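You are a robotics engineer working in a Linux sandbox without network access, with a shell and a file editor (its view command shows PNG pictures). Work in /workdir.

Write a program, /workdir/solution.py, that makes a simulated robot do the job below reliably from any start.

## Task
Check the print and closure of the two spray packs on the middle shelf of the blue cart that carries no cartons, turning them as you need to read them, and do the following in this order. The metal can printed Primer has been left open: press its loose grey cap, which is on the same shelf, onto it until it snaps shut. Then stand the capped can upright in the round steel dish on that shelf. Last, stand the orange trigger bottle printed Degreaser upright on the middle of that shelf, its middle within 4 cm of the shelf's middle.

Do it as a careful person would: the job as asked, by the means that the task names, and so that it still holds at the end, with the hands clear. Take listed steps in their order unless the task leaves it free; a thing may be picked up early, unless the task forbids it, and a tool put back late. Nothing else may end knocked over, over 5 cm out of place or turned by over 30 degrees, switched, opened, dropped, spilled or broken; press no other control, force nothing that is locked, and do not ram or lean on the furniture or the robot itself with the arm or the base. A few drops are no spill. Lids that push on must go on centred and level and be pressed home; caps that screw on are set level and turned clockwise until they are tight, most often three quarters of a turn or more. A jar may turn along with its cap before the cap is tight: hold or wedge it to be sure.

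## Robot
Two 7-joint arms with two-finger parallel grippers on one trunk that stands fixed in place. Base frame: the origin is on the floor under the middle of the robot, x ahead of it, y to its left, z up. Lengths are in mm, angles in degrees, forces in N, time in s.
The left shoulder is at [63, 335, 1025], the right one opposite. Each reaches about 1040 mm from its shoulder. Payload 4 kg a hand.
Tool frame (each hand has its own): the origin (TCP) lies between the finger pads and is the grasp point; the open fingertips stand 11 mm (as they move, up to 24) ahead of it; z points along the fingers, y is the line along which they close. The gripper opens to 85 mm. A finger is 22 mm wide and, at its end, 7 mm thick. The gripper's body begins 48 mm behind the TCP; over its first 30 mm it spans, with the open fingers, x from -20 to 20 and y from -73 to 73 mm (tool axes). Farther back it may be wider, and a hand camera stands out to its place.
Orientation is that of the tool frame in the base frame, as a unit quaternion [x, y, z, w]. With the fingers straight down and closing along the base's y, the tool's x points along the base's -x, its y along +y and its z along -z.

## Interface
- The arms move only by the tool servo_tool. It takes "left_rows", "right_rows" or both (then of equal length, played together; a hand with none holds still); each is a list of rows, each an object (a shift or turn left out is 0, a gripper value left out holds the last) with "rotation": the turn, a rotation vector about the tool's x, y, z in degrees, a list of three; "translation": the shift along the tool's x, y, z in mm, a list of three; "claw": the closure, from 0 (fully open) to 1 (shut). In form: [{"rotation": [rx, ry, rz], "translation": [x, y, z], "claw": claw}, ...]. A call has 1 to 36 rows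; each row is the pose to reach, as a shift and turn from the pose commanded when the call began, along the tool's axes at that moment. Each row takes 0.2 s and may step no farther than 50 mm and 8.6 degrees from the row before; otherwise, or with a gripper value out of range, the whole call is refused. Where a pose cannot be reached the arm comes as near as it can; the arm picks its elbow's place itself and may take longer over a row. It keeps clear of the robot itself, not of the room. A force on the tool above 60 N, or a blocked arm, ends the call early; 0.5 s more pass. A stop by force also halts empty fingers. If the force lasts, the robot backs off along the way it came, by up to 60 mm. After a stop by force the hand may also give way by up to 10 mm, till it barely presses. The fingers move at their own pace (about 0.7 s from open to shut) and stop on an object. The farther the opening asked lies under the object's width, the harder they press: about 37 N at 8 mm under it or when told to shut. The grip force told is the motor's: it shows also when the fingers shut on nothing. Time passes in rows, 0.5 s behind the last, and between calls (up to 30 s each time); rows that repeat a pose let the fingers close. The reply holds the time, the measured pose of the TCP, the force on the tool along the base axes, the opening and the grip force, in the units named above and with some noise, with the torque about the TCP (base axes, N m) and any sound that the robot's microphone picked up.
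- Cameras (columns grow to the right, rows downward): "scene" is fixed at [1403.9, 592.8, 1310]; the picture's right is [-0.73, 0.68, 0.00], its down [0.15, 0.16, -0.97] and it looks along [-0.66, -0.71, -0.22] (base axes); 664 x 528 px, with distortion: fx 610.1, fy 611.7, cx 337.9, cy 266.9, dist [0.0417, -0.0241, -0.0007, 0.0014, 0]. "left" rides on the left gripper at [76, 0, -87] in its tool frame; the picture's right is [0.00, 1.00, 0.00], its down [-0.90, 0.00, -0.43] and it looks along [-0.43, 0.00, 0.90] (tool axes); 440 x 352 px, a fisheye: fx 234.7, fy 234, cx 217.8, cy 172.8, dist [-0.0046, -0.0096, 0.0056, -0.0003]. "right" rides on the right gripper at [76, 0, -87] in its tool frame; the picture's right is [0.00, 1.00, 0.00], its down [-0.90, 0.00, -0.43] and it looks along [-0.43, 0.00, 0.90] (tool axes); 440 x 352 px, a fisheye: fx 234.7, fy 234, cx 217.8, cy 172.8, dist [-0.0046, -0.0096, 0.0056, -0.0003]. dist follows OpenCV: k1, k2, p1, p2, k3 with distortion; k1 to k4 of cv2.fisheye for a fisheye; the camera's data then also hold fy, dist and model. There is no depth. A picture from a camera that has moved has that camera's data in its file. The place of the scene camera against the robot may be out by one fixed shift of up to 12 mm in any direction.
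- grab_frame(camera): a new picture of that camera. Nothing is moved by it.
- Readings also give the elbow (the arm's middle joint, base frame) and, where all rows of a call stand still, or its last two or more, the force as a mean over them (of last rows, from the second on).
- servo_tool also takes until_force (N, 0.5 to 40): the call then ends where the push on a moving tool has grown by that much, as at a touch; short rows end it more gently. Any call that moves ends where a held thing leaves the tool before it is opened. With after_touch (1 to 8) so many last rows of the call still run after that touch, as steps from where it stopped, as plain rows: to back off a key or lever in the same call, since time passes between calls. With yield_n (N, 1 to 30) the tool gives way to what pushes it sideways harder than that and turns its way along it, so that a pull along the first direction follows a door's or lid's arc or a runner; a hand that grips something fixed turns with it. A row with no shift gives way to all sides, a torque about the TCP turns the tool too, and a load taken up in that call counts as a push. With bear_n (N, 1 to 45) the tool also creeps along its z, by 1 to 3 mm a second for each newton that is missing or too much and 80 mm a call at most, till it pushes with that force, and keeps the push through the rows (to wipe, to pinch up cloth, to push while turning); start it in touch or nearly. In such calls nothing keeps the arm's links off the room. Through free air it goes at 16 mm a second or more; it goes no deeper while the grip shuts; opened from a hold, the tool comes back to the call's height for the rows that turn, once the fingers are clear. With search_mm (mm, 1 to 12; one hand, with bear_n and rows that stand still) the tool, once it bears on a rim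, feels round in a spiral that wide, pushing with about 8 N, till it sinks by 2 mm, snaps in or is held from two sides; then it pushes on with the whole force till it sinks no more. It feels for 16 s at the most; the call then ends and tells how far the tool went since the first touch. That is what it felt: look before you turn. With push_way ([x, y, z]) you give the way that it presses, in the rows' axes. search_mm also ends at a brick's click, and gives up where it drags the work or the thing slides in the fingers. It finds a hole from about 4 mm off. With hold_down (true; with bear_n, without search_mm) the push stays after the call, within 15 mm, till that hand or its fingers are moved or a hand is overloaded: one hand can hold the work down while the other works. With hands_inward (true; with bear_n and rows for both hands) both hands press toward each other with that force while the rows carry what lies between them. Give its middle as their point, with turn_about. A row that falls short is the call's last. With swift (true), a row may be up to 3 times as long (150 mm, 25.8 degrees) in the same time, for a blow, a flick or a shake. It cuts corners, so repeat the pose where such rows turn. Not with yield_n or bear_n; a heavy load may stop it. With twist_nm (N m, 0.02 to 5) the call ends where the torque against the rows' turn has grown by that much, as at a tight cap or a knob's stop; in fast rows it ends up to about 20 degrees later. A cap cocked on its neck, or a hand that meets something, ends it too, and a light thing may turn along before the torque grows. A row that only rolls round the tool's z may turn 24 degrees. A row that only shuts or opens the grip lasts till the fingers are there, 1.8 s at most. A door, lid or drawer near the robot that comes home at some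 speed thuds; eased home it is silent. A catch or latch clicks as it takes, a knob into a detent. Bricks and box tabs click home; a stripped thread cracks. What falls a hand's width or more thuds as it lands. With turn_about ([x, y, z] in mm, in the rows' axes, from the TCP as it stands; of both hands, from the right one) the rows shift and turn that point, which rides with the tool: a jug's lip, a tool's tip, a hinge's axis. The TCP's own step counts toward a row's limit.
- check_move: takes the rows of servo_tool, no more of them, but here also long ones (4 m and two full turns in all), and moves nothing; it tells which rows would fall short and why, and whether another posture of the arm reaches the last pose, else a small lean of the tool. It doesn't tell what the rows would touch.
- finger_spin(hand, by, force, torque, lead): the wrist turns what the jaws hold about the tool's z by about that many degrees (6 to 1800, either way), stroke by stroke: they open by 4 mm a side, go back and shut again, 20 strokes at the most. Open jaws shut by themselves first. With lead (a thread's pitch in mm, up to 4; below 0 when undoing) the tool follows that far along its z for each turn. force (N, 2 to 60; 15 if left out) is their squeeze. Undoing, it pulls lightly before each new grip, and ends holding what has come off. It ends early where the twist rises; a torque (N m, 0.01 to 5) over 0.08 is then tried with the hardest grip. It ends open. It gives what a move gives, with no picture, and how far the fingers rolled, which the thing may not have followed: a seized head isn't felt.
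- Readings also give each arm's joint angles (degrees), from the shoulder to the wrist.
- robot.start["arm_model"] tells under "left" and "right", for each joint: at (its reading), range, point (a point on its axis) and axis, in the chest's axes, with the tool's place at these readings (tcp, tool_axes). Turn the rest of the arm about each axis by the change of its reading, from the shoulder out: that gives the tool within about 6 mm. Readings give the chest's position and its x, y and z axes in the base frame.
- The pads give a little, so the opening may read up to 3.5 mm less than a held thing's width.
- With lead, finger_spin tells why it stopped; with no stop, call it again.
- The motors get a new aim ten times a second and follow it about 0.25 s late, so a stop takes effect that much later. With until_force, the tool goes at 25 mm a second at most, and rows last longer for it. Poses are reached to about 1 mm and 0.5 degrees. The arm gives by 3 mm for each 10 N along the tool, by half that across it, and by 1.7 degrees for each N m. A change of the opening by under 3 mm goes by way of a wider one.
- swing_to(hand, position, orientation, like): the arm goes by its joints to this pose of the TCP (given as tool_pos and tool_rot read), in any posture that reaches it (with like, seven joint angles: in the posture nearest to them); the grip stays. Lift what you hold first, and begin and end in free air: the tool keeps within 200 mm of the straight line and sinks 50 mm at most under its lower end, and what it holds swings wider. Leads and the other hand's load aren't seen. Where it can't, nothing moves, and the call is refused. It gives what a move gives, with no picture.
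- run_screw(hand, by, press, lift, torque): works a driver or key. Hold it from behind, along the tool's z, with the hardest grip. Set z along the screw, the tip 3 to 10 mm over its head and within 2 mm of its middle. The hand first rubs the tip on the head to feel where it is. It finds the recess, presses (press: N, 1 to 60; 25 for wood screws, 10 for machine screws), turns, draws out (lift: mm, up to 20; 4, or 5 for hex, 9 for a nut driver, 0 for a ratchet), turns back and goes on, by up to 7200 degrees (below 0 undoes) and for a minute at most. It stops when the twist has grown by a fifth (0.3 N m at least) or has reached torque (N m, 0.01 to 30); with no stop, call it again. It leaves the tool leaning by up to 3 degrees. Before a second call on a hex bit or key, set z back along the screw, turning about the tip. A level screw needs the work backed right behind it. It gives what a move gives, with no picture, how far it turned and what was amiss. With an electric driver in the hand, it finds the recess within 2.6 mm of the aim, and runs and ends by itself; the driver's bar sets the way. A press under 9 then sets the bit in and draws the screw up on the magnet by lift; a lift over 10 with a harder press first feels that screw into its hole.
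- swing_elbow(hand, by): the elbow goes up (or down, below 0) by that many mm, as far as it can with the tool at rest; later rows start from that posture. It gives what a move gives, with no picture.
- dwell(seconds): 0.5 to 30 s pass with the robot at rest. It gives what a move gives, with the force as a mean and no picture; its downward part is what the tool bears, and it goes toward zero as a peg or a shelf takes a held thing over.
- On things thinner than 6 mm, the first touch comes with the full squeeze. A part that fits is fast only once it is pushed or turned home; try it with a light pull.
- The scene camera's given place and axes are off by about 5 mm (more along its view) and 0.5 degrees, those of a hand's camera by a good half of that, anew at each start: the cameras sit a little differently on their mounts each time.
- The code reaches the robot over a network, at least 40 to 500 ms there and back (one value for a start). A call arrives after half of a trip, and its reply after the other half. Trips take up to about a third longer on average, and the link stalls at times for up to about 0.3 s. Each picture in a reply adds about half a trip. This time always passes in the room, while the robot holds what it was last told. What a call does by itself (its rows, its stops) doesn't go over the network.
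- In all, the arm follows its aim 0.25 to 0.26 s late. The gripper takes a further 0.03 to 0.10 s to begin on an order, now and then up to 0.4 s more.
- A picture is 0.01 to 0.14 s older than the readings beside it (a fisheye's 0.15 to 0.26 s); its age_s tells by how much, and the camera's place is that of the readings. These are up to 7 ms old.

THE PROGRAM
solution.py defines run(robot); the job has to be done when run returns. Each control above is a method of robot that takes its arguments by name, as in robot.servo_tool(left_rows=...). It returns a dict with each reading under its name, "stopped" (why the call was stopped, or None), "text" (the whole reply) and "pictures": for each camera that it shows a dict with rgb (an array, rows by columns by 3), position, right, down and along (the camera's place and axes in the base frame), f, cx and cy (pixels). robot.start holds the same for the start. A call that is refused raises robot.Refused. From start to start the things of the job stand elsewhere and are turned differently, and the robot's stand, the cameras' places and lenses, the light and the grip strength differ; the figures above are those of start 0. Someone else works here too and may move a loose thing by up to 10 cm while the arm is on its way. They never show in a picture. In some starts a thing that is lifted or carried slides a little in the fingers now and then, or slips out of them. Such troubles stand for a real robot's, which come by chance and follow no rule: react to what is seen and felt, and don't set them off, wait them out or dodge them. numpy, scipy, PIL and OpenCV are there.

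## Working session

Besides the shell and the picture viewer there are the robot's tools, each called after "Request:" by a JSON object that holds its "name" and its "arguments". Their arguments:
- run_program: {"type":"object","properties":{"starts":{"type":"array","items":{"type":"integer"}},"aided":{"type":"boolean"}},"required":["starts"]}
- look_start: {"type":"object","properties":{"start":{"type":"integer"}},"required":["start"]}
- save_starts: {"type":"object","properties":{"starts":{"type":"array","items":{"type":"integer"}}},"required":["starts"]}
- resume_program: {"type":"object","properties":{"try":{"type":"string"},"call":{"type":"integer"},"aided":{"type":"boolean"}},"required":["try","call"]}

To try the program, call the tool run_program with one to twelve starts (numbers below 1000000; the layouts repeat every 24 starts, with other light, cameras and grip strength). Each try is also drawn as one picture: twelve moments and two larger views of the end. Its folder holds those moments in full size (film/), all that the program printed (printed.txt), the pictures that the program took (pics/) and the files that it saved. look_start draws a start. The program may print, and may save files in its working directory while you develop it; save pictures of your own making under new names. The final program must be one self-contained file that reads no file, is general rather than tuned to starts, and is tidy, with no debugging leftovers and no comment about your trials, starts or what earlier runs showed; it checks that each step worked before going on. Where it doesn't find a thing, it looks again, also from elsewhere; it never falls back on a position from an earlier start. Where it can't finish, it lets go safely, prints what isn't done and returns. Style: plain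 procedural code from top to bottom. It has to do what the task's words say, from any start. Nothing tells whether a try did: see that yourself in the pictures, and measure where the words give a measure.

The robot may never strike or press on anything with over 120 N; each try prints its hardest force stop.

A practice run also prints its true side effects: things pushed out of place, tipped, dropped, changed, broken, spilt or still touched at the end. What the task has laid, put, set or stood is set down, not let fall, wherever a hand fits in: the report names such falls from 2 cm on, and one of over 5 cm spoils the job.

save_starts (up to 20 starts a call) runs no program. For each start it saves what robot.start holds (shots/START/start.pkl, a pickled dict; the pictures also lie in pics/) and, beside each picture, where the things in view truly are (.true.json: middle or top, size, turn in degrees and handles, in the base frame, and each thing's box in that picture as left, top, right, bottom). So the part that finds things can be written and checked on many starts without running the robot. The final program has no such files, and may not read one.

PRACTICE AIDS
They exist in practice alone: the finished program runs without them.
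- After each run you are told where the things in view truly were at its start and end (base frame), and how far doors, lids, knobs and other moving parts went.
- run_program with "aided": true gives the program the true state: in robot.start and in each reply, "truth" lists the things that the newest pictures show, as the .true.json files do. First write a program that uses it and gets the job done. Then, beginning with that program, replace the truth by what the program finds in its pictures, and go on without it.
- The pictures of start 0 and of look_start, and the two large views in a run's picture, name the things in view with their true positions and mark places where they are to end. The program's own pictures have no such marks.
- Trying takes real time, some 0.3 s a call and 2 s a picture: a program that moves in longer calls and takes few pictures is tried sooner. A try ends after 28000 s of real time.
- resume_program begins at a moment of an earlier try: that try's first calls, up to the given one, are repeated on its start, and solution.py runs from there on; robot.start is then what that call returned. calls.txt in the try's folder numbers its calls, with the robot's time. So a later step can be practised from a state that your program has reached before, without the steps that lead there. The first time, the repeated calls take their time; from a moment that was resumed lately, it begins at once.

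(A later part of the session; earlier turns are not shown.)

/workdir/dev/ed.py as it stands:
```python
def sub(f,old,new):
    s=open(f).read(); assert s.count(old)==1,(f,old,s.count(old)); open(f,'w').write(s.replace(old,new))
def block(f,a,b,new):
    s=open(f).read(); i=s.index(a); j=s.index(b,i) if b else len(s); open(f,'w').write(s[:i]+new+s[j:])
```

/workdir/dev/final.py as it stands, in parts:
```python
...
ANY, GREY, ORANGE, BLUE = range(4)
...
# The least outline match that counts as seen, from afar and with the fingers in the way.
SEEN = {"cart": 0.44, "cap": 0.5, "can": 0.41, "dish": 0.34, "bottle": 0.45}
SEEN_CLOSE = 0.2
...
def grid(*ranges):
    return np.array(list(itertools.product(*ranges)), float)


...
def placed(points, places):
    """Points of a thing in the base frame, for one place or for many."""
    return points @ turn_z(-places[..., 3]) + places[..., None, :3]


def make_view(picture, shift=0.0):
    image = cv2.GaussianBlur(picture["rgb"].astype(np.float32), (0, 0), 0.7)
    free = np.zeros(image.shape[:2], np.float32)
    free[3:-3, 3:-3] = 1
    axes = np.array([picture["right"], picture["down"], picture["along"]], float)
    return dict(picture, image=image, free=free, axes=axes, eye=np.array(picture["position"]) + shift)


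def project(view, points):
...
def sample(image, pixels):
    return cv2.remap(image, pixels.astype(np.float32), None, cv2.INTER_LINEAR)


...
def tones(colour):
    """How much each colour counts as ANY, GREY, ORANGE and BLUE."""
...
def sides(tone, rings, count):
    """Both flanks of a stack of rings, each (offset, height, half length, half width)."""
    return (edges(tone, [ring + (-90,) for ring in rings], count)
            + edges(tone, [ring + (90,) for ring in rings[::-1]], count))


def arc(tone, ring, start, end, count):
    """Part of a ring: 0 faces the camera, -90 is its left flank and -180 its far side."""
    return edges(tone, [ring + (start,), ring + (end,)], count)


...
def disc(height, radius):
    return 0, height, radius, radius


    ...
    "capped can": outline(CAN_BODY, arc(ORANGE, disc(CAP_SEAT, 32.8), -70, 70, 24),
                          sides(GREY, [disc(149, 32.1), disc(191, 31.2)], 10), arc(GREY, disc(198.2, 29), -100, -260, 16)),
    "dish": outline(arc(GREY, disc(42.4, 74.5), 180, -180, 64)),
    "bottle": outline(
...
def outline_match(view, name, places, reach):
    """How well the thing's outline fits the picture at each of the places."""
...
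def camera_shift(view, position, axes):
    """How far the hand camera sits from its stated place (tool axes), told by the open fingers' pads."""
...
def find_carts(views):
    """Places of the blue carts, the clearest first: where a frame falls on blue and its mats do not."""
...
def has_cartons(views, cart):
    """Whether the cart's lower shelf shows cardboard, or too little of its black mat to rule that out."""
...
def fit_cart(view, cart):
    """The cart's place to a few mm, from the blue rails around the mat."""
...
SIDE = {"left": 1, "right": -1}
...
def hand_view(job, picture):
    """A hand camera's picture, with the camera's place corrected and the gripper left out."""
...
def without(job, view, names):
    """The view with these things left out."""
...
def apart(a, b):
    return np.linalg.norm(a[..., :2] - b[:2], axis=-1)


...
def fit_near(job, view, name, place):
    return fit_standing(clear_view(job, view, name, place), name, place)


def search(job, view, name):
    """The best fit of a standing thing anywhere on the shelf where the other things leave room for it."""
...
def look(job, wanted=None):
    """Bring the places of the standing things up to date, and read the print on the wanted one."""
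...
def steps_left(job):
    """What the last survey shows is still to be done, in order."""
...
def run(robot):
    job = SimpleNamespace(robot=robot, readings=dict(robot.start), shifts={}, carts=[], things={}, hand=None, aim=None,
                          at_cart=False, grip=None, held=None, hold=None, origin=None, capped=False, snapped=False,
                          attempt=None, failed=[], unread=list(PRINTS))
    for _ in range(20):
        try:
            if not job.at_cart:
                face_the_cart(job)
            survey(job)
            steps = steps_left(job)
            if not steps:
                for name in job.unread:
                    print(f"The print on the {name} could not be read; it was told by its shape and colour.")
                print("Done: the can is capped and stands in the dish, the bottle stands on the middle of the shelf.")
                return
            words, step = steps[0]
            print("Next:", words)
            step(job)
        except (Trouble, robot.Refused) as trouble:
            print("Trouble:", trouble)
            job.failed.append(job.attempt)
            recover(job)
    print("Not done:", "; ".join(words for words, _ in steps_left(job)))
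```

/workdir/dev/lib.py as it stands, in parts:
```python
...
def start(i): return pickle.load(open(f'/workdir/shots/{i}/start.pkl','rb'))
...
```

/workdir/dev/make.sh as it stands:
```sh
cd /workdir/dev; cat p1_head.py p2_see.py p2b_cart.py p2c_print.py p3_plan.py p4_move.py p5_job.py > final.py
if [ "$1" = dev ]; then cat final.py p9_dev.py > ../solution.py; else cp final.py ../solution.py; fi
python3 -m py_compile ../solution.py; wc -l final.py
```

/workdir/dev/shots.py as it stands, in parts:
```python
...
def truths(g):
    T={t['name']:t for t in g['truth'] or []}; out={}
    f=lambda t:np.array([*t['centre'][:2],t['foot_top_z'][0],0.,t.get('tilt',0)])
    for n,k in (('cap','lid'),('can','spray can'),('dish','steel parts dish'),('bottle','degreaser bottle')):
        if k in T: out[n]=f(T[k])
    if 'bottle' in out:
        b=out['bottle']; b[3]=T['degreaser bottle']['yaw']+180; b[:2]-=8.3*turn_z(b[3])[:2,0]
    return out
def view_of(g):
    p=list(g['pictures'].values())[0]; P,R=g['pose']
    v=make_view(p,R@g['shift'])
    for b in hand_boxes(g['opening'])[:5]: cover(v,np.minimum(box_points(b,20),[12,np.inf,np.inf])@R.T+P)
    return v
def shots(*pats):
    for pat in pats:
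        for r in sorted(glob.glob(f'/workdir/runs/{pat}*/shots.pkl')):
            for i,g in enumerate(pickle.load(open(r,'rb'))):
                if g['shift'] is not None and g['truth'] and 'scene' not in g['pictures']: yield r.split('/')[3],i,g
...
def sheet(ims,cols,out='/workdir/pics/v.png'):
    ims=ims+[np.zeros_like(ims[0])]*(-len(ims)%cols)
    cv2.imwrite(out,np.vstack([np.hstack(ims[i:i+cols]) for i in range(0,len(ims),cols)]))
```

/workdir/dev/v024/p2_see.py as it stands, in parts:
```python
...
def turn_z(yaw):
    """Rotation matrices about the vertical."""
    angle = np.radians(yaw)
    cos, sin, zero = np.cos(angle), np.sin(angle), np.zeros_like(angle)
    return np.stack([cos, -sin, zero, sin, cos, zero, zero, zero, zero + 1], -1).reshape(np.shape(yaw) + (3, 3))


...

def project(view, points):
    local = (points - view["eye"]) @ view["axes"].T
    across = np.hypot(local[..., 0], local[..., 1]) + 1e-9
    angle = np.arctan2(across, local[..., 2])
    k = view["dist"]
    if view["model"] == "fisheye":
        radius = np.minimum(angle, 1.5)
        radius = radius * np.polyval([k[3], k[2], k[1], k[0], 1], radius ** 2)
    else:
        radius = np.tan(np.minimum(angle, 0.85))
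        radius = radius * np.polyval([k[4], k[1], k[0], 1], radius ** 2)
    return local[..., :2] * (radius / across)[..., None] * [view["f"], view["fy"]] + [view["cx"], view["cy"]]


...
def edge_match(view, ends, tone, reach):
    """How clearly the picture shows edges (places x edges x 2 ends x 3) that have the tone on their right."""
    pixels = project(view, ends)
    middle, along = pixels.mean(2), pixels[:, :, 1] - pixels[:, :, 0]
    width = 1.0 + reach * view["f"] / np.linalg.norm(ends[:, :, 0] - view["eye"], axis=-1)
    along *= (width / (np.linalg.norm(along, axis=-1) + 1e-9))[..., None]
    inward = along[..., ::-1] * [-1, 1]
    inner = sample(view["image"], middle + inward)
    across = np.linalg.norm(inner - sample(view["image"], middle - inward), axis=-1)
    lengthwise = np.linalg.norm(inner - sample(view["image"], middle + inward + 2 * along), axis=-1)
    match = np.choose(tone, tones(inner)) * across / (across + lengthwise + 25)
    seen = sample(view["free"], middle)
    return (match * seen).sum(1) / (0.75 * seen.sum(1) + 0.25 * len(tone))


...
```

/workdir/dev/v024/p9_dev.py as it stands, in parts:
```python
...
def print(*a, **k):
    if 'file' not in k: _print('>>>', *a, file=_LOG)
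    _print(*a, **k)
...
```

```bash
cd /workdir/dev; cat t32.py t34.py t31.py | cut -c1-220; ls ../shots | wc -l
```

```text
import pickle,glob,json,sys,time,numpy as np
from final import *
import final
from multiprocessing import Pool
np.set_printoptions(suppress=True,linewidth=200,precision=2)
def load(s):
    st=pickle.load(open(f'/workdir/shots/{s}/start.pkl','rb'))
    job=SimpleNamespace(readings=st,shifts={},hand=None)
    views=[make_view(st['pictures']['scene'])]
    for job.hand in SIDE: views.append(hand_view(job,st['pictures'][job.hand]))
    T=[t for f in glob.glob(f'/workdir/shots/{s}/pics/*.true.json') for t in (lambda j:j if isinstance(j,list) else j.get('things',[]))(json.load(open(f)))]
    t=[t for t in T if t['name']=='left blue cart middle shelf']
    if t: t=np.array(t[0]['top'][:2])
    else:
        c=[t for t in T if t['name']=='spray can'][0]['centre']; t=np.array(c[:2])+[148,-25]
    return views,t
def one(s):
    views,t=load(s); t0=time.time()
    carts=sorted(find_carts(views),key=lambda c:carton_share(views,c))
    return s,t,carts,[carton_share(views,c) for c in carts],time.time()-t0,np.array([max([f[1] for f in final.FITS if np.linalg.norm(f[0][:2]-c)<45],default=0) for c in (t,t+(turn_z(-10.)@[22,-660,0])[:2])]+[max([f[1] fo
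if __name__=='__main__':
    S=sys.argv[1:] or sorted((p.split('/')[-1] for p in glob.glob('/workdir/shots/*')),key=int)
    for s,t,carts,sh,dt,eye in Pool(2).map(one,S):
        c=carts[0]; o=((carts[1]-c)[:3]@turn_z(-10.))[:2].round() if len(carts)>1 else None
        print(s,'err',(c[:2]-t).round(),'yaw %.1f'%c[3],'other',o,carts[-1][3].round(),np.array(sh),'%.1fs'%dt,eye,'BAD' if np.linalg.norm(c[:2]-t)>25 else '')
import pickle,numpy as np
np.set_printoptions(suppress=True,linewidth=200,precision=2)
D=pickle.load(open('cartf.pkl','rb'))
for w in ([1,0,0,0,0],[1,0,0,-.5,0],[1,0,0,-1,0],[1,0,-.5,-.5,0],[1,0,0,-.5,.3],[1,0,-.5,-.5,.3]):
    r=[]
    for s,P,F,l in D:
        sc=F@w; t=P[l==1][0]; near=np.linalg.norm(P[:,:2]-t[:2],axis=1)<540
        r.append([sc[l==1].max()-sc[(l==0)&near].max(initial=-1),sc[l==2].max()-sc[(l==0)&~near].max(initial=-1),sc[l==1].max(),sc[l==2].max()])
    print(w,*np.percentile(r,[0,5,50],axis=0).T)
import pickle,cv2,numpy as np,itertools,time
from PIL import Image,ImageDraw,ImageFont
np.set_printoptions(suppress=True,linewidth=200,precision=2)
data=pickle.load(open('labels.pkl','rb'))
font=ImageFont.load_default(100)
def render(word,th,gap):
    ls=[]
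    for ch in word:
        m=font.getmask(ch,stroke_width=th); l=np.array(m,np.float32).reshape(m.size[::-1])
        im=Image.new('L',(140,140)); ImageDraw.Draw(im).text((20,10),ch,255,font,stroke_width=th); l=np.array(im,np.float32)
        ls.append(np.pad(l[:,l.any(0)],((0,0),(gap,gap))))
    l=np.hstack(ls); return l[l.any(1)]
def prep(g,b,mode):
    g=cv2.GaussianBlur(g,(0,0),b)
    return cv2.Sobel(g,-1,1,0) if mode==0 else g-cv2.blur(g,(13,1))
def score(G,t0,W,H,mode):
    best=-1
    for w in W:
        t=prep(cv2.resize(t0,(int(w*2),int(H*2)),interpolation=cv2.INTER_AREA),1.4,mode)
        s=cv2.matchTemplate(G,t,cv2.TM_CCOEFF_NORMED).max()
        if s>best: best=s; bw=w
    return best,bw
for n,words,W,Hs in (('can',['PRIMER','ENAMEL','DEGREASER','SEALER'],np.arange(48,66,1.5),(14,)),('bottle',['DEGREASER','DESCALER','PRIMER','SANITISER'],np.arange(37,48,1),(8.5,))):
  for mode in (0,1):
   Gs=[]
   for d in [d for d in data[n] if d[2]>70][::2]:
    g=prep(d[3][...,1].copy(),1,mode)
    Gs.append(np.vstack([cv2.warpAffine(g,np.array([[1,0,0],[sh,1,-sh*g.shape[1]/2]]),g.shape[::-1],borderMode=cv2.BORDER_REFLECT) for sh in (-.2,-.1,0,.1,.2)]))
   for th,gap,H in itertools.product((5,8,11),(2,5),Hs):
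    ts=[render(w,th,gap) for w in words]
    r=np.array([[score(G,t,W,H,mode) for t in ts] for G in Gs])
    S=r[...,0]; print(n,mode,th,gap,H,'true',np.percentile(S[:,0],[0,10,50]),'decoy',np.percentile(S[:,1:].max(1),[50,90,100]),'wins %.2f'%(S.argmax(1)==0).mean(),'w',np.percentile(r[:,0,1],[10,50,90]))
84
```

```bash
cd /workdir/dev; python3 - <<'EOF'
from ed import *
sub('p2_see.py','''def make_view(picture, shift=0.0):
    image = cv2.GaussianBlur(picture["rgb"].astype(np.float32), (0, 0), 0.7)
''','''def make_view(picture, shift=0.0):
    """A picture smoothed and with its dark regions brightened, together with where it is free to look."""
    image = cv2.GaussianBlur(picture["rgb"].astype(np.float32), (0, 0), 0.7)
    image *= np.clip(90 / (cv2.GaussianBlur(image.max(-1), (0, 0), 45) + 1), 1, 2.5)[..., None]
''')
EOF
sh make.sh dev
cat > t37.py <<'EOF'
import pickle,glob,json,sys,time,numpy as np
from final import *
from multiprocessing import Pool
np.set_printoptions(suppress=True,linewidth=200,precision=2)
def load(s):
    st=pickle.load(open(f'/workdir/shots/{s}/start.pkl','rb'))
    job=SimpleNamespace(readings=st,shifts={},hand=None)
    views=[make_view(st['pictures']['scene'])]
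    for job.hand in SIDE: views.append(hand_view(job,st['pictures'][job.hand]))
    T=[t for f in glob.glob(f'/workdir/shots/{s}/pics/*.true.json') for t in (lambda j:j if isinstance(j,list) else j.get('things',[]))(json.load(open(f)))]
    t=[t for t in T if t['name']=='left blue cart middle shelf']
    if t: t=np.array(t[0]['top'][:2])
    else:
        c=[t for t in T if t['name']=='spray can'][0]['centre']; t=np.array(c[:2])+[148,-25]
    return views,t,job.shifts
def share(views,cart):
    points = placed(grid(np.linspace(-190, 0, 12), np.linspace(-170, 170, 20), [548]), cart)[None]
    card = shown = 0
    for view in views:
        pixels = project(view, points)
        colour, seen = sample(view["image"], pixels), sample(view["free"], pixels)
        seen *= 1 - tones(colour)[BLUE]
        card += (seen * (colour[..., 0] > 1.15 * colour[..., 2] + 10)).sum()
        shown += seen.sum()
    return (card+5)/(shown+10)
def one(s):
    cv2.setNumThreads(1)
    views,t,sh=load(s)
    carts=sorted(find_carts(views),key=lambda c:has_cartons(views,c))
    return s,np.r_[carts[0][:2]-t,carts[0][3],len(carts),share(views,carts[0]),share(views,carts[-1])],np.r_[sh['left'],sh['right']]
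if __name__=='__main__':
    S=sys.argv[1:] or sorted((p.split('/')[-1] for p in glob.glob('/workdir/shots/*')),key=int)
    R=Pool(2).map(one,S); A=np.array([r[1] for r in R]); print(np.percentile(A,[0,5,50,95,100],axis=0))
    for s,a,_ in R:
        if np.hypot(*a[:2])>25 or a[4]>0.04 or a[5]<0.1: print(s,a)
    pickle.dump({r[0]:r[2] for r in R},open('shifts_new.pkl','wb'))
EOF
time OMP_NUM_THREADS=1 python3 t37.py
```

```text
1109 final.py
[[-21.5  -18.5  -14.5    2.     0.01   0.05]
 [-14.   -15.43 -11.98   2.     0.01   0.2 ]
 [ -5.    -3.   -10.     2.     0.01   0.62]
 [  2.27   8.85  -7.7    2.     0.01   0.77]
 [ 10.    17.5   -6.62   2.     0.02   0.82]]
9 [-5.    7.   -7.38  2.    0.01  0.09]
92 [ -3.   -15.5   -8.88   2.     0.01   0.07]
204 [  0.    -2.5  -10.12   2.     0.01   0.05]
real	4m32.433s
user	8m11.239s
sys	0m8.021s
```

```bash
cd /workdir/dev; cat > t38.py <<'EOF'
from t37 import *
from shots import sheet
ims=[]
for s in sys.argv[1:]:
    views,t,sh=load(s); carts=sorted(find_carts(views),key=lambda c:share(views,c)); print(s,carts,[share(views,c) for c in carts])
    for v in views:
        im=np.clip(v['image'][...,::-1],0,255).astype(np.uint8).copy()
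        for c,col in zip(carts,((0,255,0),(0,0,255))):
            pts=placed(grid(np.linspace(-190, 0, 6), np.linspace(-170, 170, 10), [548]), c)
            for p in project(v,pts): cv2.circle(im,tuple(p.round().astype(int)),1,col,-1)
        ims.append(cv2.resize(im,(550,440)))
sheet(ims,3)
EOF
python3 t38.py 204 92
```

```text
204 [array([ 935. , -187.5,    0. ,  -10.1]), array([1140. , -737.5,    0. ,   41.6])] [np.float32(0.008828332), np.float32(0.04851047)]
92 [array([855. , -57.5,   0. ,  -8.9]), array([1290. , -772.5,    0. ,  -49.1])] [np.float32(0.00975964), np.float32(0.073832445)]
```

View /workdir/pics/v.png

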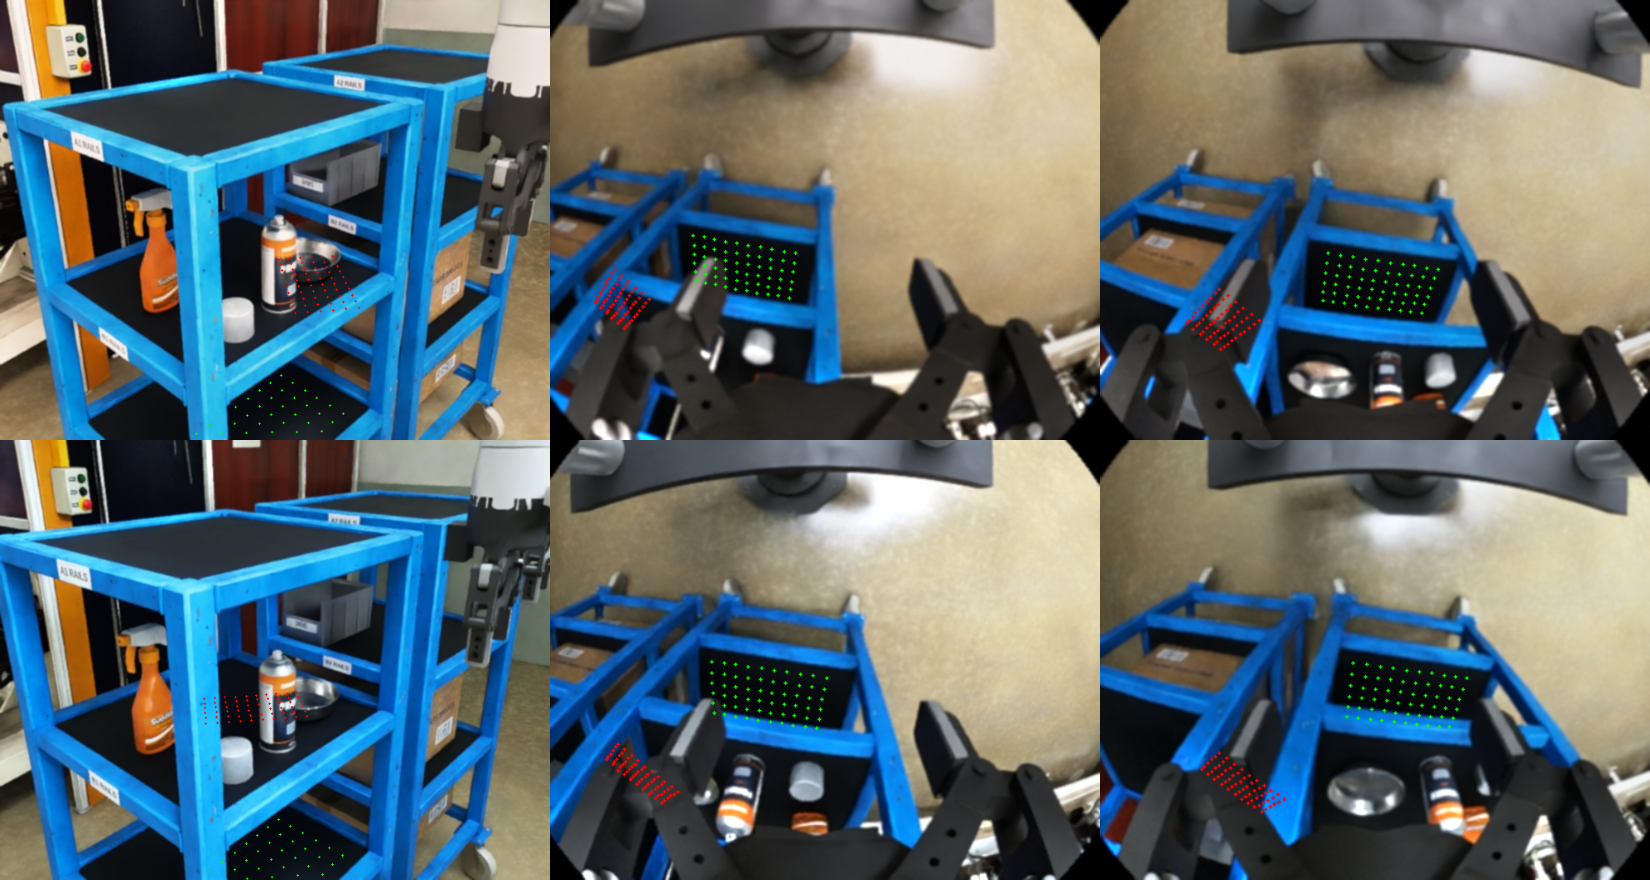

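```bash
cd /workdir/dev; python3 - <<'EOF'
from ed import *
block('p2_see.py','def make_view(picture','def project(','''def make_view(picture, shift=0.0):
    """A picture with its camera: smoothed, with the shade brightened, and a mask of where it is free to look."""
    image = cv2.GaussianBlur(picture["rgb"].astype(np.float32), (0, 0), 0.7)
    bright = image * np.clip(90 / (cv2.GaussianBlur(image.max(-1), (0, 0), 45) + 1), 1, 2.5)[..., None]
    free = np.zeros(image.shape[:2], np.float32)
    free[3:-3, 3:-3] = 1
    axes = np.array([picture["right"], picture["down"], picture["along"]], float)
    return dict(picture, image=image, bright=bright, free=free, axes=axes, eye=np.array(picture["position"]) + shift)


''')
sub('p2_see.py','''    inner = sample(view["image"], middle + inward)
    across = np.linalg.norm(inner - sample(view["image"], middle - inward), axis=-1)
    lengthwise = np.linalg.norm(inner - sample(view["image"], middle + inward + 2 * along), axis=-1)
''','''    inner = sample(view["bright"], middle + inward)
    across = np.linalg.norm(inner - sample(view["bright"], middle - inward), axis=-1)
    lengthwise = np.linalg.norm(inner - sample(view["bright"], middle + inward + 2 * along), axis=-1)
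''')
EOF
sed -n 18,36p p2_see.py; sh make.sh dev
python3 - <<'EOF'
s=open('t37.py').read()
s=s.replace("share(views,carts[-1])]","share(views,carts[-1]),*((carts[-1]-carts[0])[:3]@turn_z(-10.))[:2],carts[-1][3]]").replace("or a[5]<0.1","or a[5]<0.15 or abs(a[8]+10)>10")
s=s.replace("    pickle.dump({r[0]:r[2] for r in R},open('shifts_new.pkl','wb'))","")
open('t37.py','w').write(s)
EOF
time OMP_NUM_THREADS=1 python3 t37.py
```

```text
def placed(points, places):
    """Points of a thing in the base frame, for one place or for many."""
    return points @ turn_z(-places[..., 3]) + places[..., None, :3]


def make_view(picture, shift=0.0):
    """A picture with its camera: smoothed, with the shade brightened, and a mask of where it is free to look."""
    image = cv2.GaussianBlur(picture["rgb"].astype(np.float32), (0, 0), 0.7)
    bright = image * np.clip(90 / (cv2.GaussianBlur(image.max(-1), (0, 0), 45) + 1), 1, 2.5)[..., None]
    free = np.zeros(image.shape[:2], np.float32)
    free[3:-3, 3:-3] = 1
    axes = np.array([picture["right"], picture["down"], picture["along"]], float)
    return dict(picture, image=image, bright=bright, free=free, axes=axes, eye=np.array(picture["position"]) + shift)


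def project(view, points):
    local = (points - view["eye"]) @ view["axes"].T
    across = np.hypot(local[..., 0], local[..., 1]) + 1e-9
    angle = np.arctan2(across, local[..., 2])
1109 final.py
[[  -21.5    -21.     -14.5      2.       0.01     0.04     9.61 -1023.47   -49.12]
 [  -14.85   -14.85   -11.98     2.       0.01     0.24    14.61  -683.4    -12.62]
 [   -5.      -3.      -9.94     2.       0.01     0.62    26.7   -661.26    -9.75]
 [    0.85     8.85    -7.66     2.       0.01     0.77   337.89  -599.35    26.19]
 [   10.      17.5     -7.25     2.       0.02     0.84   552.55  -502.72    44.5 ]]
9 [   -7.5      2.      -8.5      2.       0.01     0.39   170.31 -1023.47    31.88]
18 [   1.     -5.5    -9.5     2.      0.01    0.18  423.66 -603.09   41.  ]
92 [  -3.    -15.5    -8.88    2.      0.01    0.07  552.55 -628.6   -49.12]
204 [   0.     -2.5   -10.12    2.      0.01    0.04  297.39 -506.05   41.62]
223 [  -1.5     2.    -10.12    2.      0.01    0.23  345.04 -502.72   43.25]
247 [  -6.5    -3.     -9.5     2.      0.01    0.27  391.38 -535.17   44.5 ]
real	4m9.324s
user	7m40.376s
sys	0m7.810s
```

```bash
cd /workdir/dev; cat > t39.py <<'EOF'
from shots import *
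import collections
from multiprocessing import Pool
from types import SimpleNamespace as NS
def one(r):
    cv2.setNumThreads(1); D=collections.defaultdict(list); rng=np.random.default_rng(0); cnt=collections.Counter()
    G=pickle.load(open(r,'rb'))
    for g in G[1:3]:
        p=list(g['pictures'].values())[0]; v=make_view(p); a,sa=camera_shift(v,*g['pose']); b,sb=camera_shift(dict(v,bright=v['image']),*g['pose'])
        D['shift diff'].append(np.r_[a-b,100*sa,100*sb])
    for g in G:
        if g['by']!='survey' or not g['truth'] or g['shift'] is None: continue
        T=truths(g)
        if len(T)<4 or max(t[4] for t in T.values())>2: continue
        capped=T['cap'][2]>1000; indish=T['can'][2]>890; k=capped,indish; cnt[k]+=1
        if cnt[k]>1: continue
        v=view_of(g); th={n:t[:4].copy() for n,t in T.items() if n!='cap' or not capped}; job=NS(things=th,carts=g['carts'])
        t=[t for t in g['truth'] if t['name']=='left blue cart middle shelf']
        if t:
            c=np.array([*t[0]['top'][:2],0,-10.]); q=c+np.r_[rng.normal(0,9,2),0,rng.normal(0,1.5)]
            for nm,vv in (('new',v),('old',dict(v,bright=v['image']))):
                p,s=fit_cart(vv,q); D['cart '+nm].append(np.r_[100*s,((p-c)[:3]@turn_z(-10.))[:2],p[3]+10])
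        p,s=fit_near(job,v,'can',th['can']+np.r_[rng.normal(0,2,2),0,0])
        o,c=(outline_match(v,sh,p[None],0.5)[0] for sh in('open can','capped can')); D['margin capped=%d indish=%d'%k].append([100*(c-o)])
    return D
if __name__=='__main__':
    D=collections.defaultdict(list)
    for d in Pool(2).map(one,[r for p in('023','024','025') for r in sorted(glob.glob(f'/workdir/runs/{p}*/shots.pkl')) if not r.endswith(('025_start84/shots.pkl','025_start87/shots.pkl','025_start92/shots.pkl'))]):
        for k,v in d.items(): D[k]+=v
    for k,v in sorted(D.items()): print(k,len(v),*np.percentile(v,[0,5,50,95,100],axis=0).T)
EOF
time OMP_NUM_THREADS=1 python3 t39.py
```

```text
cart new 97 [56.4 57.  60.9 65.7 66.7] [-3.3 -2.9 -0.9  1.4  1.7] [-4.3 -3.3 -0.   3.9  4.8] [-0.   0.2  0.6  1.   1.3]
cart old 97 [52.7 55.4 59.1 64.1 66.4] [-3.3 -2.9 -0.9  1.4  1.7] [-4.3 -3.1  0.   3.9  4.8] [-0.   0.1  0.6  1.   1.3]
margin capped=0 indish=0 33 [-22.1 -21.4 -19.3 -16.4 -14.8]
margin capped=1 indish=0 33 [ 8.4 10.  12.2 13.4 14.2]
margin capped=1 indish=1 33 [ 4.9  6.4  9.  12.  13.3]
shift diff 66 [-0.2 -0.2  0.   0.   0.2] [-0.2  0.   0.   0.   0.2] [-0.2  0.   0.   0.2  1.5] [63.8 67.  70.5 72.7 73.3] [63.2 66.2 70.2 72.4 73.1]
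real	0m54.165s
user	1m35.560s
sys	0m4.476s
```

```bash
cd /workdir/dev; cat > t40.py <<'EOF'
# best false score of search() when the wanted thing is masked out
from shots import *
import collections
from multiprocessing import Pool
from types import SimpleNamespace as NS
def one(r):
    cv2.setNumThreads(1); D=collections.defaultdict(list); cnt=collections.Counter()
    for g in pickle.load(open(r,'rb')):
        if g['by']!='survey' or not g['truth'] or g['shift'] is None: continue
        T=truths(g)
        if len(T)<4 or max(t[4] for t in T.values())>2 or T['cap'][2]>1000: continue
        v=view_of(g); th={n:t[:4].copy() for n,t in T.items()}
        order=["can","bottle","dish","cap"]
        for k,n in enumerate(order):
            vv=without(NS(things=th),v,[n])
            for lab,known in (('first',order[:k]),('later',[o for o in order if o!=n])):
                job=NS(things={o:th[o] for o in known},carts=g['carts']); p,s=search(job,vv,n); D[n,lab].append(100*s)
            p,s=search(NS(things={o:th[o] for o in order[:k]},carts=g['carts']),v,n); D[n,'true'].append(100*s); D[n,'zerr'].append(apart(p,th[n]))
        break
    return D
if __name__=='__main__':
    D=collections.defaultdict(list)
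    for d in Pool(2).map(one,[r for p in('023','024','025') for r in sorted(glob.glob(f'/workdir/runs/{p}*/shots.pkl')) if not r.endswith(('025_start92/shots.pkl'))]):
        for k,v in d.items(): D[k]+=v
    for k,v in sorted(D.items()): print(k,len(v),np.percentile(v,[0,5,50,95,100]))
EOF
time OMP_NUM_THREADS=1 python3 t40.py
```

```text
('bottle', 'first') 35 [ 0.   0.  29.8 35.2 36.2]
('bottle', 'later') 35 [ 0.   0.  29.8 35.2 36.2]
('bottle', 'true') 35 [49.2 50.1 58.1 61.5 63.3]
('bottle', 'zerr') 35 [ 0.5  0.8  3.8  8.4 10.1]
('can', 'first') 35 [ 0.   0.  32.8 39.5 41.7]
('can', 'later') 35 [ 0.   0.   0.  39.6 41.7]
('can', 'true') 35 [54.6 56.1 58.7 62.2 64.5]
('can', 'zerr') 35 [0.8 0.9 2.1 4.2 5.9]
('cap', 'first') 35 [33.2 36.7 48.4 57.2 58.4]
('cap', 'later') 35 [33.2 36.7 48.4 57.2 58.4]
('cap', 'true') 35 [64.5 66.3 69.9 73.4 74.2]
('cap', 'zerr') 35 [0.5 0.9 2.5 4.5 4.9]
('dish', 'first') 35 [38.1 42.  53.3 58.2 59.2]
('dish', 'later') 35 [38.1 42.  53.3 58.2 59.2]
('dish', 'true') 35 [60.6 62.4 67.9 73.1 74. ]
('dish', 'zerr') 35 [0.2 0.9 2.4 4.3 4.7]
real	3m7.442s
user	5m10.776s
sys	0m19.990s
```

```bash
cd /workdir/dev; python3 - <<'EOF'
s=open('t40.py').read()
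s=s.replace("vv=without(NS(things=th),v,[n])","vv=without(NS(things=th),v,[n]); vv['free']=cv2.erode(vv['free'],np.ones((9,9)))")
s=s.replace("(('first',order[:k]),('later',[o for o in order if o!=n]))","(('first',order[:k]),)").replace("D[n,lab].append(100*s)","D[n,lab].append(100*s*(apart(p,th[n])>12)); (s>.42) and print(r[14:25],n,round(s,2),(p-g['carts'][0])[:3]@turn_z(-10.))")
s=s.replace("            p,s=search(NS(things={o:th[o] for o in order[:k]},carts=g['carts']),v,n); D[n,'true'].append(100*s); D[n,'zerr'].append(apart(p,th[n]))\n","")
open('t40.py','w').write(s)
EOF
time OMP_NUM_THREADS=1 python3 t40.py
```

```text
023_start53 cap 0.43 [ -69.7 -130.4  899. ]
023_start55 cap 0.45 [-87.5 -91.7 899. ]
023_start65 cap 0.48 [-126.2 -147.1  899. ]
023_start75 cap 0.42 [ -76.2 -123.3  899. ]
023_start80 cap 0.44 [ -80.  -123.7  899. ]
024_start53 cap 0.42 [ -69.8 -128.5  899. ]
024_start82 cap 0.46 [-112.9 -160.1  899. ]
024_start85 cap 0.42 [ -79.3 -121.7  899. ]
024_start86 cap 0.51 [-110.3 -144.7  899. ]
025_start72 cap 0.45 [ -82.1 -128.   899. ]
025_start89 cap 0.51 [-123.  -159.1  899. ]
025_start91 cap 0.42 [-86.5 -90.7 899. ]
025_start93 cap 0.46 [ -89.7 -107.1  899. ]
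('bottle', 'first') 35 [ 0.   0.   0.  32.  32.4]
('can', 'first') 35 [ 0.   0.  31.8 36.1 39.5]
('cap', 'first') 35 [27.5 37.1 42.2 49.4 50.7]
('dish', 'first') 35 [ 0.   0.   0.  31.7 35.4]
real	1m7.330s
user	1m52.214s
sys	0m7.796s
```

```bash
cd /workdir/dev; python3 - <<'EOF'
from ed import *
sub('p1_head.py','{"cart": 0.44, "cap": 0.5, "can": 0.41, "dish": 0.34, "bottle": 0.45}','{"cart": 0.44, "cap": 0.54, "can": 0.43, "dish": 0.42, "bottle": 0.42}')
sub('p5_job.py','''"; ".join(words for words, _ in steps_left(job)))''','''"; ".join(words for words, _ in steps_left(job)) or "the last check of the shelf")''')
sub('p2_see.py','''                          sides(GREY, [disc(149, 32.1), disc(191, 31.2)], 10), arc(GREY, disc(198.2, 29), -100, -260, 16)),''','''                          sides(GREY, [disc(149, 32.1), disc(191, 31.2)], 10),
                          arc(GREY, disc(198.2, 29), -100, -260, 16)),''')
EOF
sh make.sh dev; awk 'length>120{print FILENAME": "FNR": "length}' final.py; python3 -m pyflakes final.py 2>&1 | head; mkdir -p v026; cp p[1-5]*.py v026/
```

```text
1110 final.py
python3.13: No module named pyflakes
```

Request:
{"name": "run_program", "arguments": {"starts": [300,301,302,303,304,305,306,307,308,309,310,311]}}

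```text
start 300: the program ran to its end; ended at 188 s after 98 calls; force stops 0; side effects: none; picture: runs/029_start300/film.png
truly, at the start (base frame, mm): spray can middle [787.0, -160.0, 974.0], turned -90.0 degrees; dish top [815.0, -297.0, 899.0], turned -90.0 degrees; degreaser bottle middle [970.0, -35.0, 997.0], turned -90.0 degrees; left blue cart middle shelf top [935.0, -185.0, 885.0], turned -100.0 degrees
truly, at the end (base frame, mm): spray can middle [814.0, -294.0, 988.0], turned -90.0 degrees; dish top [815.0, -297.0, 899.0], turned -90.0 degrees; degreaser bottle middle [940.0, -177.0, 997.0], turned -126.0 degrees; left blue cart middle shelf top [935.0, -185.0, 885.0], turned -100.0 degrees; lid middle [814.0, -294.0, 1072.0], turned -89.0 degrees; steel parts dish middle [815.0, -297.0, 906.0], turned -90.0 degrees; degreaser bottle trigger middle [958.0, -152.0, 1065.0], turned to -0.0 degrees (shut 0.0, open 20.0); left blue cart middle [935.0, -185.0, 702.0], turned -100.0 degrees
truly, parts that move: degreaser bottle trigger turns from 0 (shut) to 20 (open) degrees: -0 at the start, -0 to -0 on the way, -0 at the end
Next: press the cap onto the can
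The can is printed PRIMER.
Next: stand the can in the dish
Next: stand the bottle on the middle of the shelf
The print on the bottle could not be read; it was told by its shape and colour.
Done: the can is capped and stands in the dish, the bottle stands on the middle of the shelf.

start 301: the program ran to its end; ended at 192 s after 103 calls; force stops 0; side effects: none; picture: runs/029_start301/film.png
truly, at the start (base frame, mm): spray can middle [687.0, -133.0, 974.0], turned -90.0 degrees; dish top [715.0, -270.0, 899.0], turned -90.0 degrees; degreaser bottle middle [870.0, -8.0, 997.0], turned -90.0 degrees; left blue cart middle shelf top [835.0, -158.0, 885.0], turned -100.0 degrees; lid middle [700.0, -16.0, 911.0], turned -90.0 degrees
truly, at the end (base frame, mm): spray can middle [715.0, -270.0, 988.0], turned -96.0 degrees; dish top [715.0, -270.0, 899.0], turned -90.0 degrees; degreaser bottle middle [843.0, -142.0, 997.0], turned -144.0 degrees; left blue cart middle shelf top [835.0, -158.0, 885.0], turned -100.0 degrees; lid middle [715.0, -270.0, 1072.0], turned -96.0 degrees; steel parts dish middle [715.0, -270.0, 906.0], turned -90.0 degrees; degreaser bottle trigger middle [868.0, -124.0, 1065.0], turned to -0.0 degrees (shut 0.0, open 20.0); left blue cart middle [835.0, -158.0, 702.0], turned -100.0 degrees
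truly, parts that move: degreaser bottle trigger turns from 0 (shut) to 20 (open) degrees: -0 at the start, -0 to -0 on the way, -0 at the end
Next: press the cap onto the can
The can is printed PRIMER.
Next: stand the can in the dish
Next: stand the bottle on the middle of the shelf
The bottle is printed DEGREASER.
Done: the can is capped and stands in the dish, the bottle stands on the middle of the shelf.

start 302: the program ran to its end; ended at 202 s after 107 calls; force stops 0; side effects: none; picture: runs/029_start302/film.png
truly, at the start (base frame, mm): spray can middle [811.0, -67.0, 974.0], turned -90.0 degrees; dish top [839.0, -204.0, 899.0], turned -90.0 degrees; degreaser bottle middle [994.0, 58.0, 997.0], turned -90.0 degrees; left blue cart middle shelf top [959.0, -92.0, 885.0], turned -100.0 degrees
truly, at the end (base frame, mm): spray can middle [837.0, -204.0, 988.0], turned -115.0 degrees; dish top [839.0, -204.0, 899.0], turned -90.0 degrees; degreaser bottle middle [964.0, -72.0, 997.0], turned -109.0 degrees; left blue cart middle shelf top [959.0, -92.0, 885.0], turned -100.0 degrees; lid middle [837.0, -204.0, 1072.0], turned -109.0 degrees; steel parts dish middle [839.0, -204.0, 906.0], turned -90.0 degrees; degreaser bottle trigger middle [973.0, -43.0, 1065.0], turned to -0.0 degrees (shut 0.0, open 20.0); left blue cart middle [959.0, -92.0, 702.0], turned -100.0 degrees
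truly, parts that move: degreaser bottle trigger turns from 0 (shut) to 20 (open) degrees: -0 at the start, -0 to -0 on the way, -0 at the end
Next: press the cap onto the can
The can is printed PRIMER.
Next: stand the can in the dish
Next: stand the bottle on the middle of the shelf
The bottle is printed DEGREASER.
Done: the can is capped and stands in the dish, the bottle stands on the middle of the shelf.

start 303: the program ran to its end; ended at 195 s after 100 calls; force stops 0; side effects: none; picture: runs/029_start303/film.png
truly, at the start (base frame, mm): spray can middle [787.0, 109.0, 974.0], turned -90.0 degrees; dish top [815.0, -28.0, 899.0], turned -90.0 degrees; degreaser bottle middle [970.0, 234.0, 997.0], turned -90.0 degrees; left blue cart middle shelf top [935.0, 84.0, 885.0], turned -100.0 degrees
truly, at the end (base frame, mm): spray can middle [815.0, -24.0, 988.0], turned -89.0 degrees; dish top [815.0, -28.0, 899.0], turned -90.0 degrees; degreaser bottle middle [946.0, 106.0, 997.0], turned -125.0 degrees; left blue cart middle shelf top [935.0, 84.0, 885.0], turned -100.0 degrees; lid middle [815.0, -24.0, 1072.0], turned -88.0 degrees; steel parts dish middle [815.0, -28.0, 906.0], turned -90.0 degrees; degreaser bottle trigger middle [964.0, 131.0, 1065.0], turned to -0.0 degrees (shut 0.0, open 20.0); left blue cart middle [935.0, 84.0, 702.0], turned -100.0 degrees
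truly, parts that move: degreaser bottle trigger turns from 0 (shut) to 20 (open) degrees: -0 at the start, -0 to -0 on the way, -0 at the end
Next: press the cap onto the can
The can is printed PRIMER.
Next: stand the can in the dish
Next: stand the bottle on the middle of the shelf
The bottle is printed DEGREASER.
Done: the can is capped and stands in the dish, the bottle stands on the middle of the shelf.

start 304: the program ran to its end; ended at 189 s after 99 calls; force stops 0; side effects: none; picture: runs/029_start304/film.png
truly, at the start (base frame, mm): spray can middle [777.0, 33.0, 974.0], turned -90.0 degrees; dish top [805.0, -104.0, 899.0], turned -90.0 degrees; degreaser bottle middle [960.0, 158.0, 997.0], turned -90.0 degrees; left blue cart middle shelf top [925.0, 8.0, 885.0], turned -100.0 degrees
truly, at the end (base frame, mm): spray can middle [805.0, -103.0, 988.0], turned -97.0 degrees; dish top [805.0, -104.0, 899.0], turned -90.0 degrees; degreaser bottle middle [929.0, 30.0, 997.0], turned -110.0 degrees; left blue cart middle shelf top [925.0, 8.0, 885.0], turned -100.0 degrees; lid middle [805.0, -103.0, 1072.0], turned -93.0 degrees; steel parts dish middle [805.0, -104.0, 906.0], turned -90.0 degrees; degreaser bottle trigger middle [939.0, 59.0, 1065.0], turned to -0.0 degrees (shut 0.0, open 20.0); left blue cart middle [925.0, 8.0, 702.0], turned -100.0 degrees
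truly, parts that move: degreaser bottle trigger turns from 0 (shut) to 20 (open) degrees: -0 at the start, -0 to -0 on the way, -0 at the end
Next: press the cap onto the can
The can is printed PRIMER.
Next: stand the can in the dish
Next: stand the bottle on the middle of the shelf
The bottle is printed DEGREASER.
Done: the can is capped and stands in the dish, the bottle stands on the middle of the shelf.

start 305: the program ran to its end; ended at 228 s after 119 calls; force stops 0; side effects: none; picture: runs/029_start305/film.png
truly, at the start (base frame, mm): spray can middle [787.0, 133.0, 974.0], turned -90.0 degrees; dish top [815.0, -4.0, 899.0], turned -90.0 degrees; degreaser bottle middle [970.0, 258.0, 997.0], turned -90.0 degrees; left blue cart middle shelf top [935.0, 108.0, 885.0], turned -100.0 degrees
truly, at the end (base frame, mm): spray can middle [814.0, -1.0, 988.0], turned -96.0 degrees; dish top [815.0, -4.0, 899.0], turned -90.0 degrees; degreaser bottle middle [943.0, 129.0, 997.0], turned -126.0 degrees; left blue cart middle shelf top [935.0, 108.0, 885.0], turned -100.0 degrees; lid middle [814.0, -1.0, 1072.0], turned -100.0 degrees; steel parts dish middle [815.0, -4.0, 906.0], turned -90.0 degrees; degreaser bottle trigger middle [961.0, 154.0, 1065.0], turned to -0.0 degrees (shut 0.0, open 20.0); left blue cart middle [935.0, 108.0, 702.0], turned -100.0 degrees
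truly, parts that move: degreaser bottle trigger turns from 0 (shut) to 20 (open) degrees: -0 at the start, -0 to -0 on the way, -0 at the end
Next: press the cap onto the can
The can is printed PRIMER.
Trouble: a move ended early: stopped in row 9 (left hand): the held thing left the tool; the commanded pose is now the measured one
Next: press the cap onto the can
Next: stand the can in the dish
Next: stand the bottle on the middle of the shelf
The bottle is printed DEGREASER.
Done: the can is capped and stands in the dish, the bottle stands on the middle of the shelf.

start 306: the program ran to its end; ended at 287 s after 136 calls; force stops 0; side effects: none; picture: runs/029_start306/film.png
truly, at the start (base frame, mm): spray can middle [636.0, 83.0, 974.0], turned -90.0 degrees; dish top [664.0, -54.0, 899.0], turned -90.0 degrees; degreaser bottle middle [819.0, 208.0, 997.0], turned -90.0 degrees; left blue cart middle shelf top [784.0, 58.0, 885.0], turned -100.0 degrees; lid middle [649.0, 200.0, 911.0], turned -90.0 degrees; steel parts dish middle [664.0, -54.0, 906.0], turned -90.0 degrees
truly, at the end (base frame, mm): spray can middle [668.0, -53.0, 988.0], turned -91.0 degrees; dish top [664.0, -54.0, 899.0], turned -90.0 degrees; degreaser bottle middle [784.0, 64.0, 997.0], turned -126.0 degrees; left blue cart middle shelf top [784.0, 58.0, 885.0], turned -100.0 degrees; lid middle [668.0, -53.0, 1072.0], turned -89.0 degrees; steel parts dish middle [664.0, -54.0, 906.0], turned -90.0 degrees; degreaser bottle trigger middle [802.0, 89.0, 1065.0], turned to -0.0 degrees (shut 0.0, open 20.0); left blue cart middle [784.0, 58.0, 702.0], turned -100.0 degrees
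truly, parts that move: degreaser bottle trigger turns from 0 (shut) to 20 (open) degrees: -0 at the start, -0 to -0 on the way, -0 at the end
Next: press the cap onto the can
The can is printed PRIMER.
Trouble: the cap has slid too far through the fingers
Next: press the cap onto the can
Next: stand the can in the dish
Next: stand the bottle on the middle of the shelf
The bottle is printed DEGREASER.
Done: the can is capped and stands in the dish, the bottle stands on the middle of the shelf.

start 307: the program ran to its end; ended at 207 s after 109 calls; force stops 0; side effects: none; picture: runs/029_start307/film.png
truly, at the start (base frame, mm): spray can middle [787.0, -99.0, 974.0], turned -90.0 degrees; dish top [815.0, -236.0, 899.0], turned -90.0 degrees; degreaser bottle middle [970.0, 26.0, 997.0], turned -90.0 degrees; left blue cart middle shelf top [935.0, -124.0, 885.0], turned -100.0 degrees
truly, at the end (base frame, mm): spray can middle [813.0, -235.0, 988.0], turned -90.0 degrees; dish top [815.0, -236.0, 899.0], turned -90.0 degrees; degreaser bottle middle [939.0, -107.0, 997.0], turned -120.0 degrees; left blue cart middle shelf top [935.0, -124.0, 885.0], turned -100.0 degrees; lid middle [813.0, -235.0, 1072.0], turned -89.0 degrees; steel parts dish middle [815.0, -236.0, 906.0], turned -90.0 degrees; degreaser bottle trigger middle [954.0, -80.0, 1065.0], turned to -0.0 degrees (shut 0.0, open 20.0); left blue cart middle [935.0, -124.0, 702.0], turned -100.0 degrees
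truly, parts that move: degreaser bottle trigger turns from 0 (shut) to 20 (open) degrees: -0 at the start, -0 to -0 on the way, -0 at the end
Next: press the cap onto the can
The can is printed PRIMER.
Next: stand the can in the dish
Next: stand the bottle on the middle of the shelf
The bottle is printed DEGREASER.
Done: the can is capped and stands in the dish, the bottle stands on the middle of the shelf.

start 308: the program ran to its end; ended at 239 s after 101 calls; force stops 0; side effects: none; picture: runs/029_start308/film.png
truly, at the start (base frame, mm): spray can middle [710.0, -17.0, 974.0], turned -90.0 degrees; dish top [738.0, -154.0, 899.0], turned -90.0 degrees; degreaser bottle middle [893.0, 108.0, 997.0], turned -90.0 degrees; left blue cart middle shelf top [858.0, -42.0, 885.0], turned -100.0 degrees
truly, at the end (base frame, mm): spray can middle [735.0, -149.0, 988.0], turned -95.0 degrees; dish top [738.0, -154.0, 899.0], turned -90.0 degrees; degreaser bottle middle [876.0, -28.0, 997.0], turned -136.0 degrees; left blue cart middle shelf top [858.0, -42.0, 885.0], turned -100.0 degrees; lid middle [735.0, -149.0, 1072.0], turned -90.0 degrees; steel parts dish middle [738.0, -154.0, 906.0], turned -90.0 degrees; degreaser bottle trigger middle [898.0, -7.0, 1065.0], turned to -0.0 degrees (shut 0.0, open 20.0); left blue cart middle [858.0, -42.0, 702.0], turned -100.0 degrees
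truly, parts that move: degreaser bottle trigger turns from 0 (shut) to 20 (open) degrees: -0 at the start, -0 to -0 on the way, -0 at the end
Next: press the cap onto the can
The can is printed PRIMER.
Next: stand the can in the dish
Next: stand the bottle on the middle of the shelf
The bottle is printed DEGREASER.
Done: the can is capped and stands in the dish, the bottle stands on the middle of the shelf.

start 309: the program ran to its end; ended at 194 s after 96 calls; force stops 0; side effects: none; picture: runs/029_start309/film.png
truly, at the start (base frame, mm): spray can middle [787.0, 126.0, 974.0], turned -90.0 degrees; dish top [815.0, -11.0, 899.0], turned -90.0 degrees; degreaser bottle middle [970.0, 251.0, 997.0], turned -90.0 degrees; left blue cart middle shelf top [935.0, 101.0, 885.0], turned -100.0 degrees
truly, at the end (base frame, mm): spray can middle [817.0, -8.0, 988.0], turned -89.0 degrees; dish top [815.0, -11.0, 899.0], turned -90.0 degrees; degreaser bottle middle [943.0, 122.0, 997.0], turned -124.0 degrees; left blue cart middle shelf top [935.0, 101.0, 885.0], turned -100.0 degrees; lid middle [817.0, -8.0, 1072.0], turned -88.0 degrees; steel parts dish middle [815.0, -11.0, 906.0], turned -90.0 degrees; degreaser bottle trigger middle [961.0, 147.0, 1065.0], turned to -0.0 degrees (shut 0.0, open 20.0); left blue cart middle [935.0, 101.0, 702.0], turned -100.0 degrees
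truly, parts that move: degreaser bottle trigger turns from 0 (shut) to 20 (open) degrees: -0 at the start, -0 to -0 on the way, -0 at the end
Next: press the cap onto the can
The can is printed PRIMER.
Next: stand the can in the dish
Next: stand the bottle on the middle of the shelf
The bottle is printed DEGREASER.
Done: the can is capped and stands in the dish, the bottle stands on the middle of the shelf.

start 310: the program ran to its end; ended at 226 s after 103 calls; force stops 0; side effects: none; picture: runs/029_start310/film.png
truly, at the start (base frame, mm): spray can middle [787.0, -96.0, 974.0], turned -90.0 degrees; dish top [815.0, -233.0, 899.0], turned -90.0 degrees; degreaser bottle middle [970.0, 29.0, 997.0], turned -90.0 degrees; left blue cart middle shelf top [935.0, -121.0, 885.0], turned -100.0 degrees
truly, at the end (base frame, mm): spray can middle [814.0, -232.0, 988.0], turned -96.0 degrees; dish top [815.0, -233.0, 899.0], turned -90.0 degrees; degreaser bottle middle [937.0, -100.0, 997.0], turned -121.0 degrees; left blue cart middle shelf top [935.0, -121.0, 885.0], turned -100.0 degrees; lid middle [814.0, -232.0, 1072.0], turned -96.0 degrees; steel parts dish middle [815.0, -233.0, 906.0], turned -90.0 degrees; degreaser bottle trigger middle [953.0, -74.0, 1065.0], turned to -0.0 degrees (shut 0.0, open 20.0); left blue cart middle [935.0, -121.0, 702.0], turned -100.0 degrees
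truly, parts that move: degreaser bottle trigger turns from 0 (shut) to 20 (open) degrees: -0 at the start, -0 to -0 on the way, -0 at the end
Next: press the cap onto the can
The can is printed PRIMER.
Next: stand the can in the dish
Next: stand the bottle on the middle of the shelf
The bottle is printed DEGREASER.
Done: the can is capped and stands in the dish, the bottle stands on the middle of the shelf.

start 311: the program ran to its end; ended at 212 s after 97 calls; force stops 0; side effects: none; picture: runs/029_start311/film.png
truly, at the start (base frame, mm): spray can middle [775.0, -17.0, 974.0], turned -90.0 degrees; dish top [803.0, -154.0, 899.0], turned -90.0 degrees; degreaser bottle middle [958.0, 108.0, 997.0], turned -90.0 degrees; left blue cart middle shelf top [923.0, -42.0, 885.0], turned -100.0 degrees
truly, at the end (base frame, mm): spray can middle [803.0, -154.0, 988.0], turned -96.0 degrees; dish top [803.0, -154.0, 899.0], turned -90.0 degrees; degreaser bottle middle [928.0, -25.0, 997.0], turned -109.0 degrees; left blue cart middle shelf top [923.0, -42.0, 885.0], turned -100.0 degrees; lid middle [803.0, -154.0, 1072.0], turned -96.0 degrees; steel parts dish middle [803.0, -154.0, 906.0], turned -90.0 degrees; degreaser bottle trigger middle [938.0, 4.0, 1065.0], turned to -0.0 degrees (shut 0.0, open 20.0); left blue cart middle [923.0, -42.0, 702.0], turned -100.0 degrees
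truly, parts that move: degreaser bottle trigger turns from 0 (shut) to 20 (open) degrees: -0 at the start, -0 to -0 on the way, -0 at the end
Next: press the cap onto the can
The can is printed PRIMER.
Next: stand the can in the dish
Next: stand the bottle on the middle of the shelf
The bottle is printed DEGREASER.
Done: the can is capped and stands in the dish, the bottle stands on the middle of the shelf.
```

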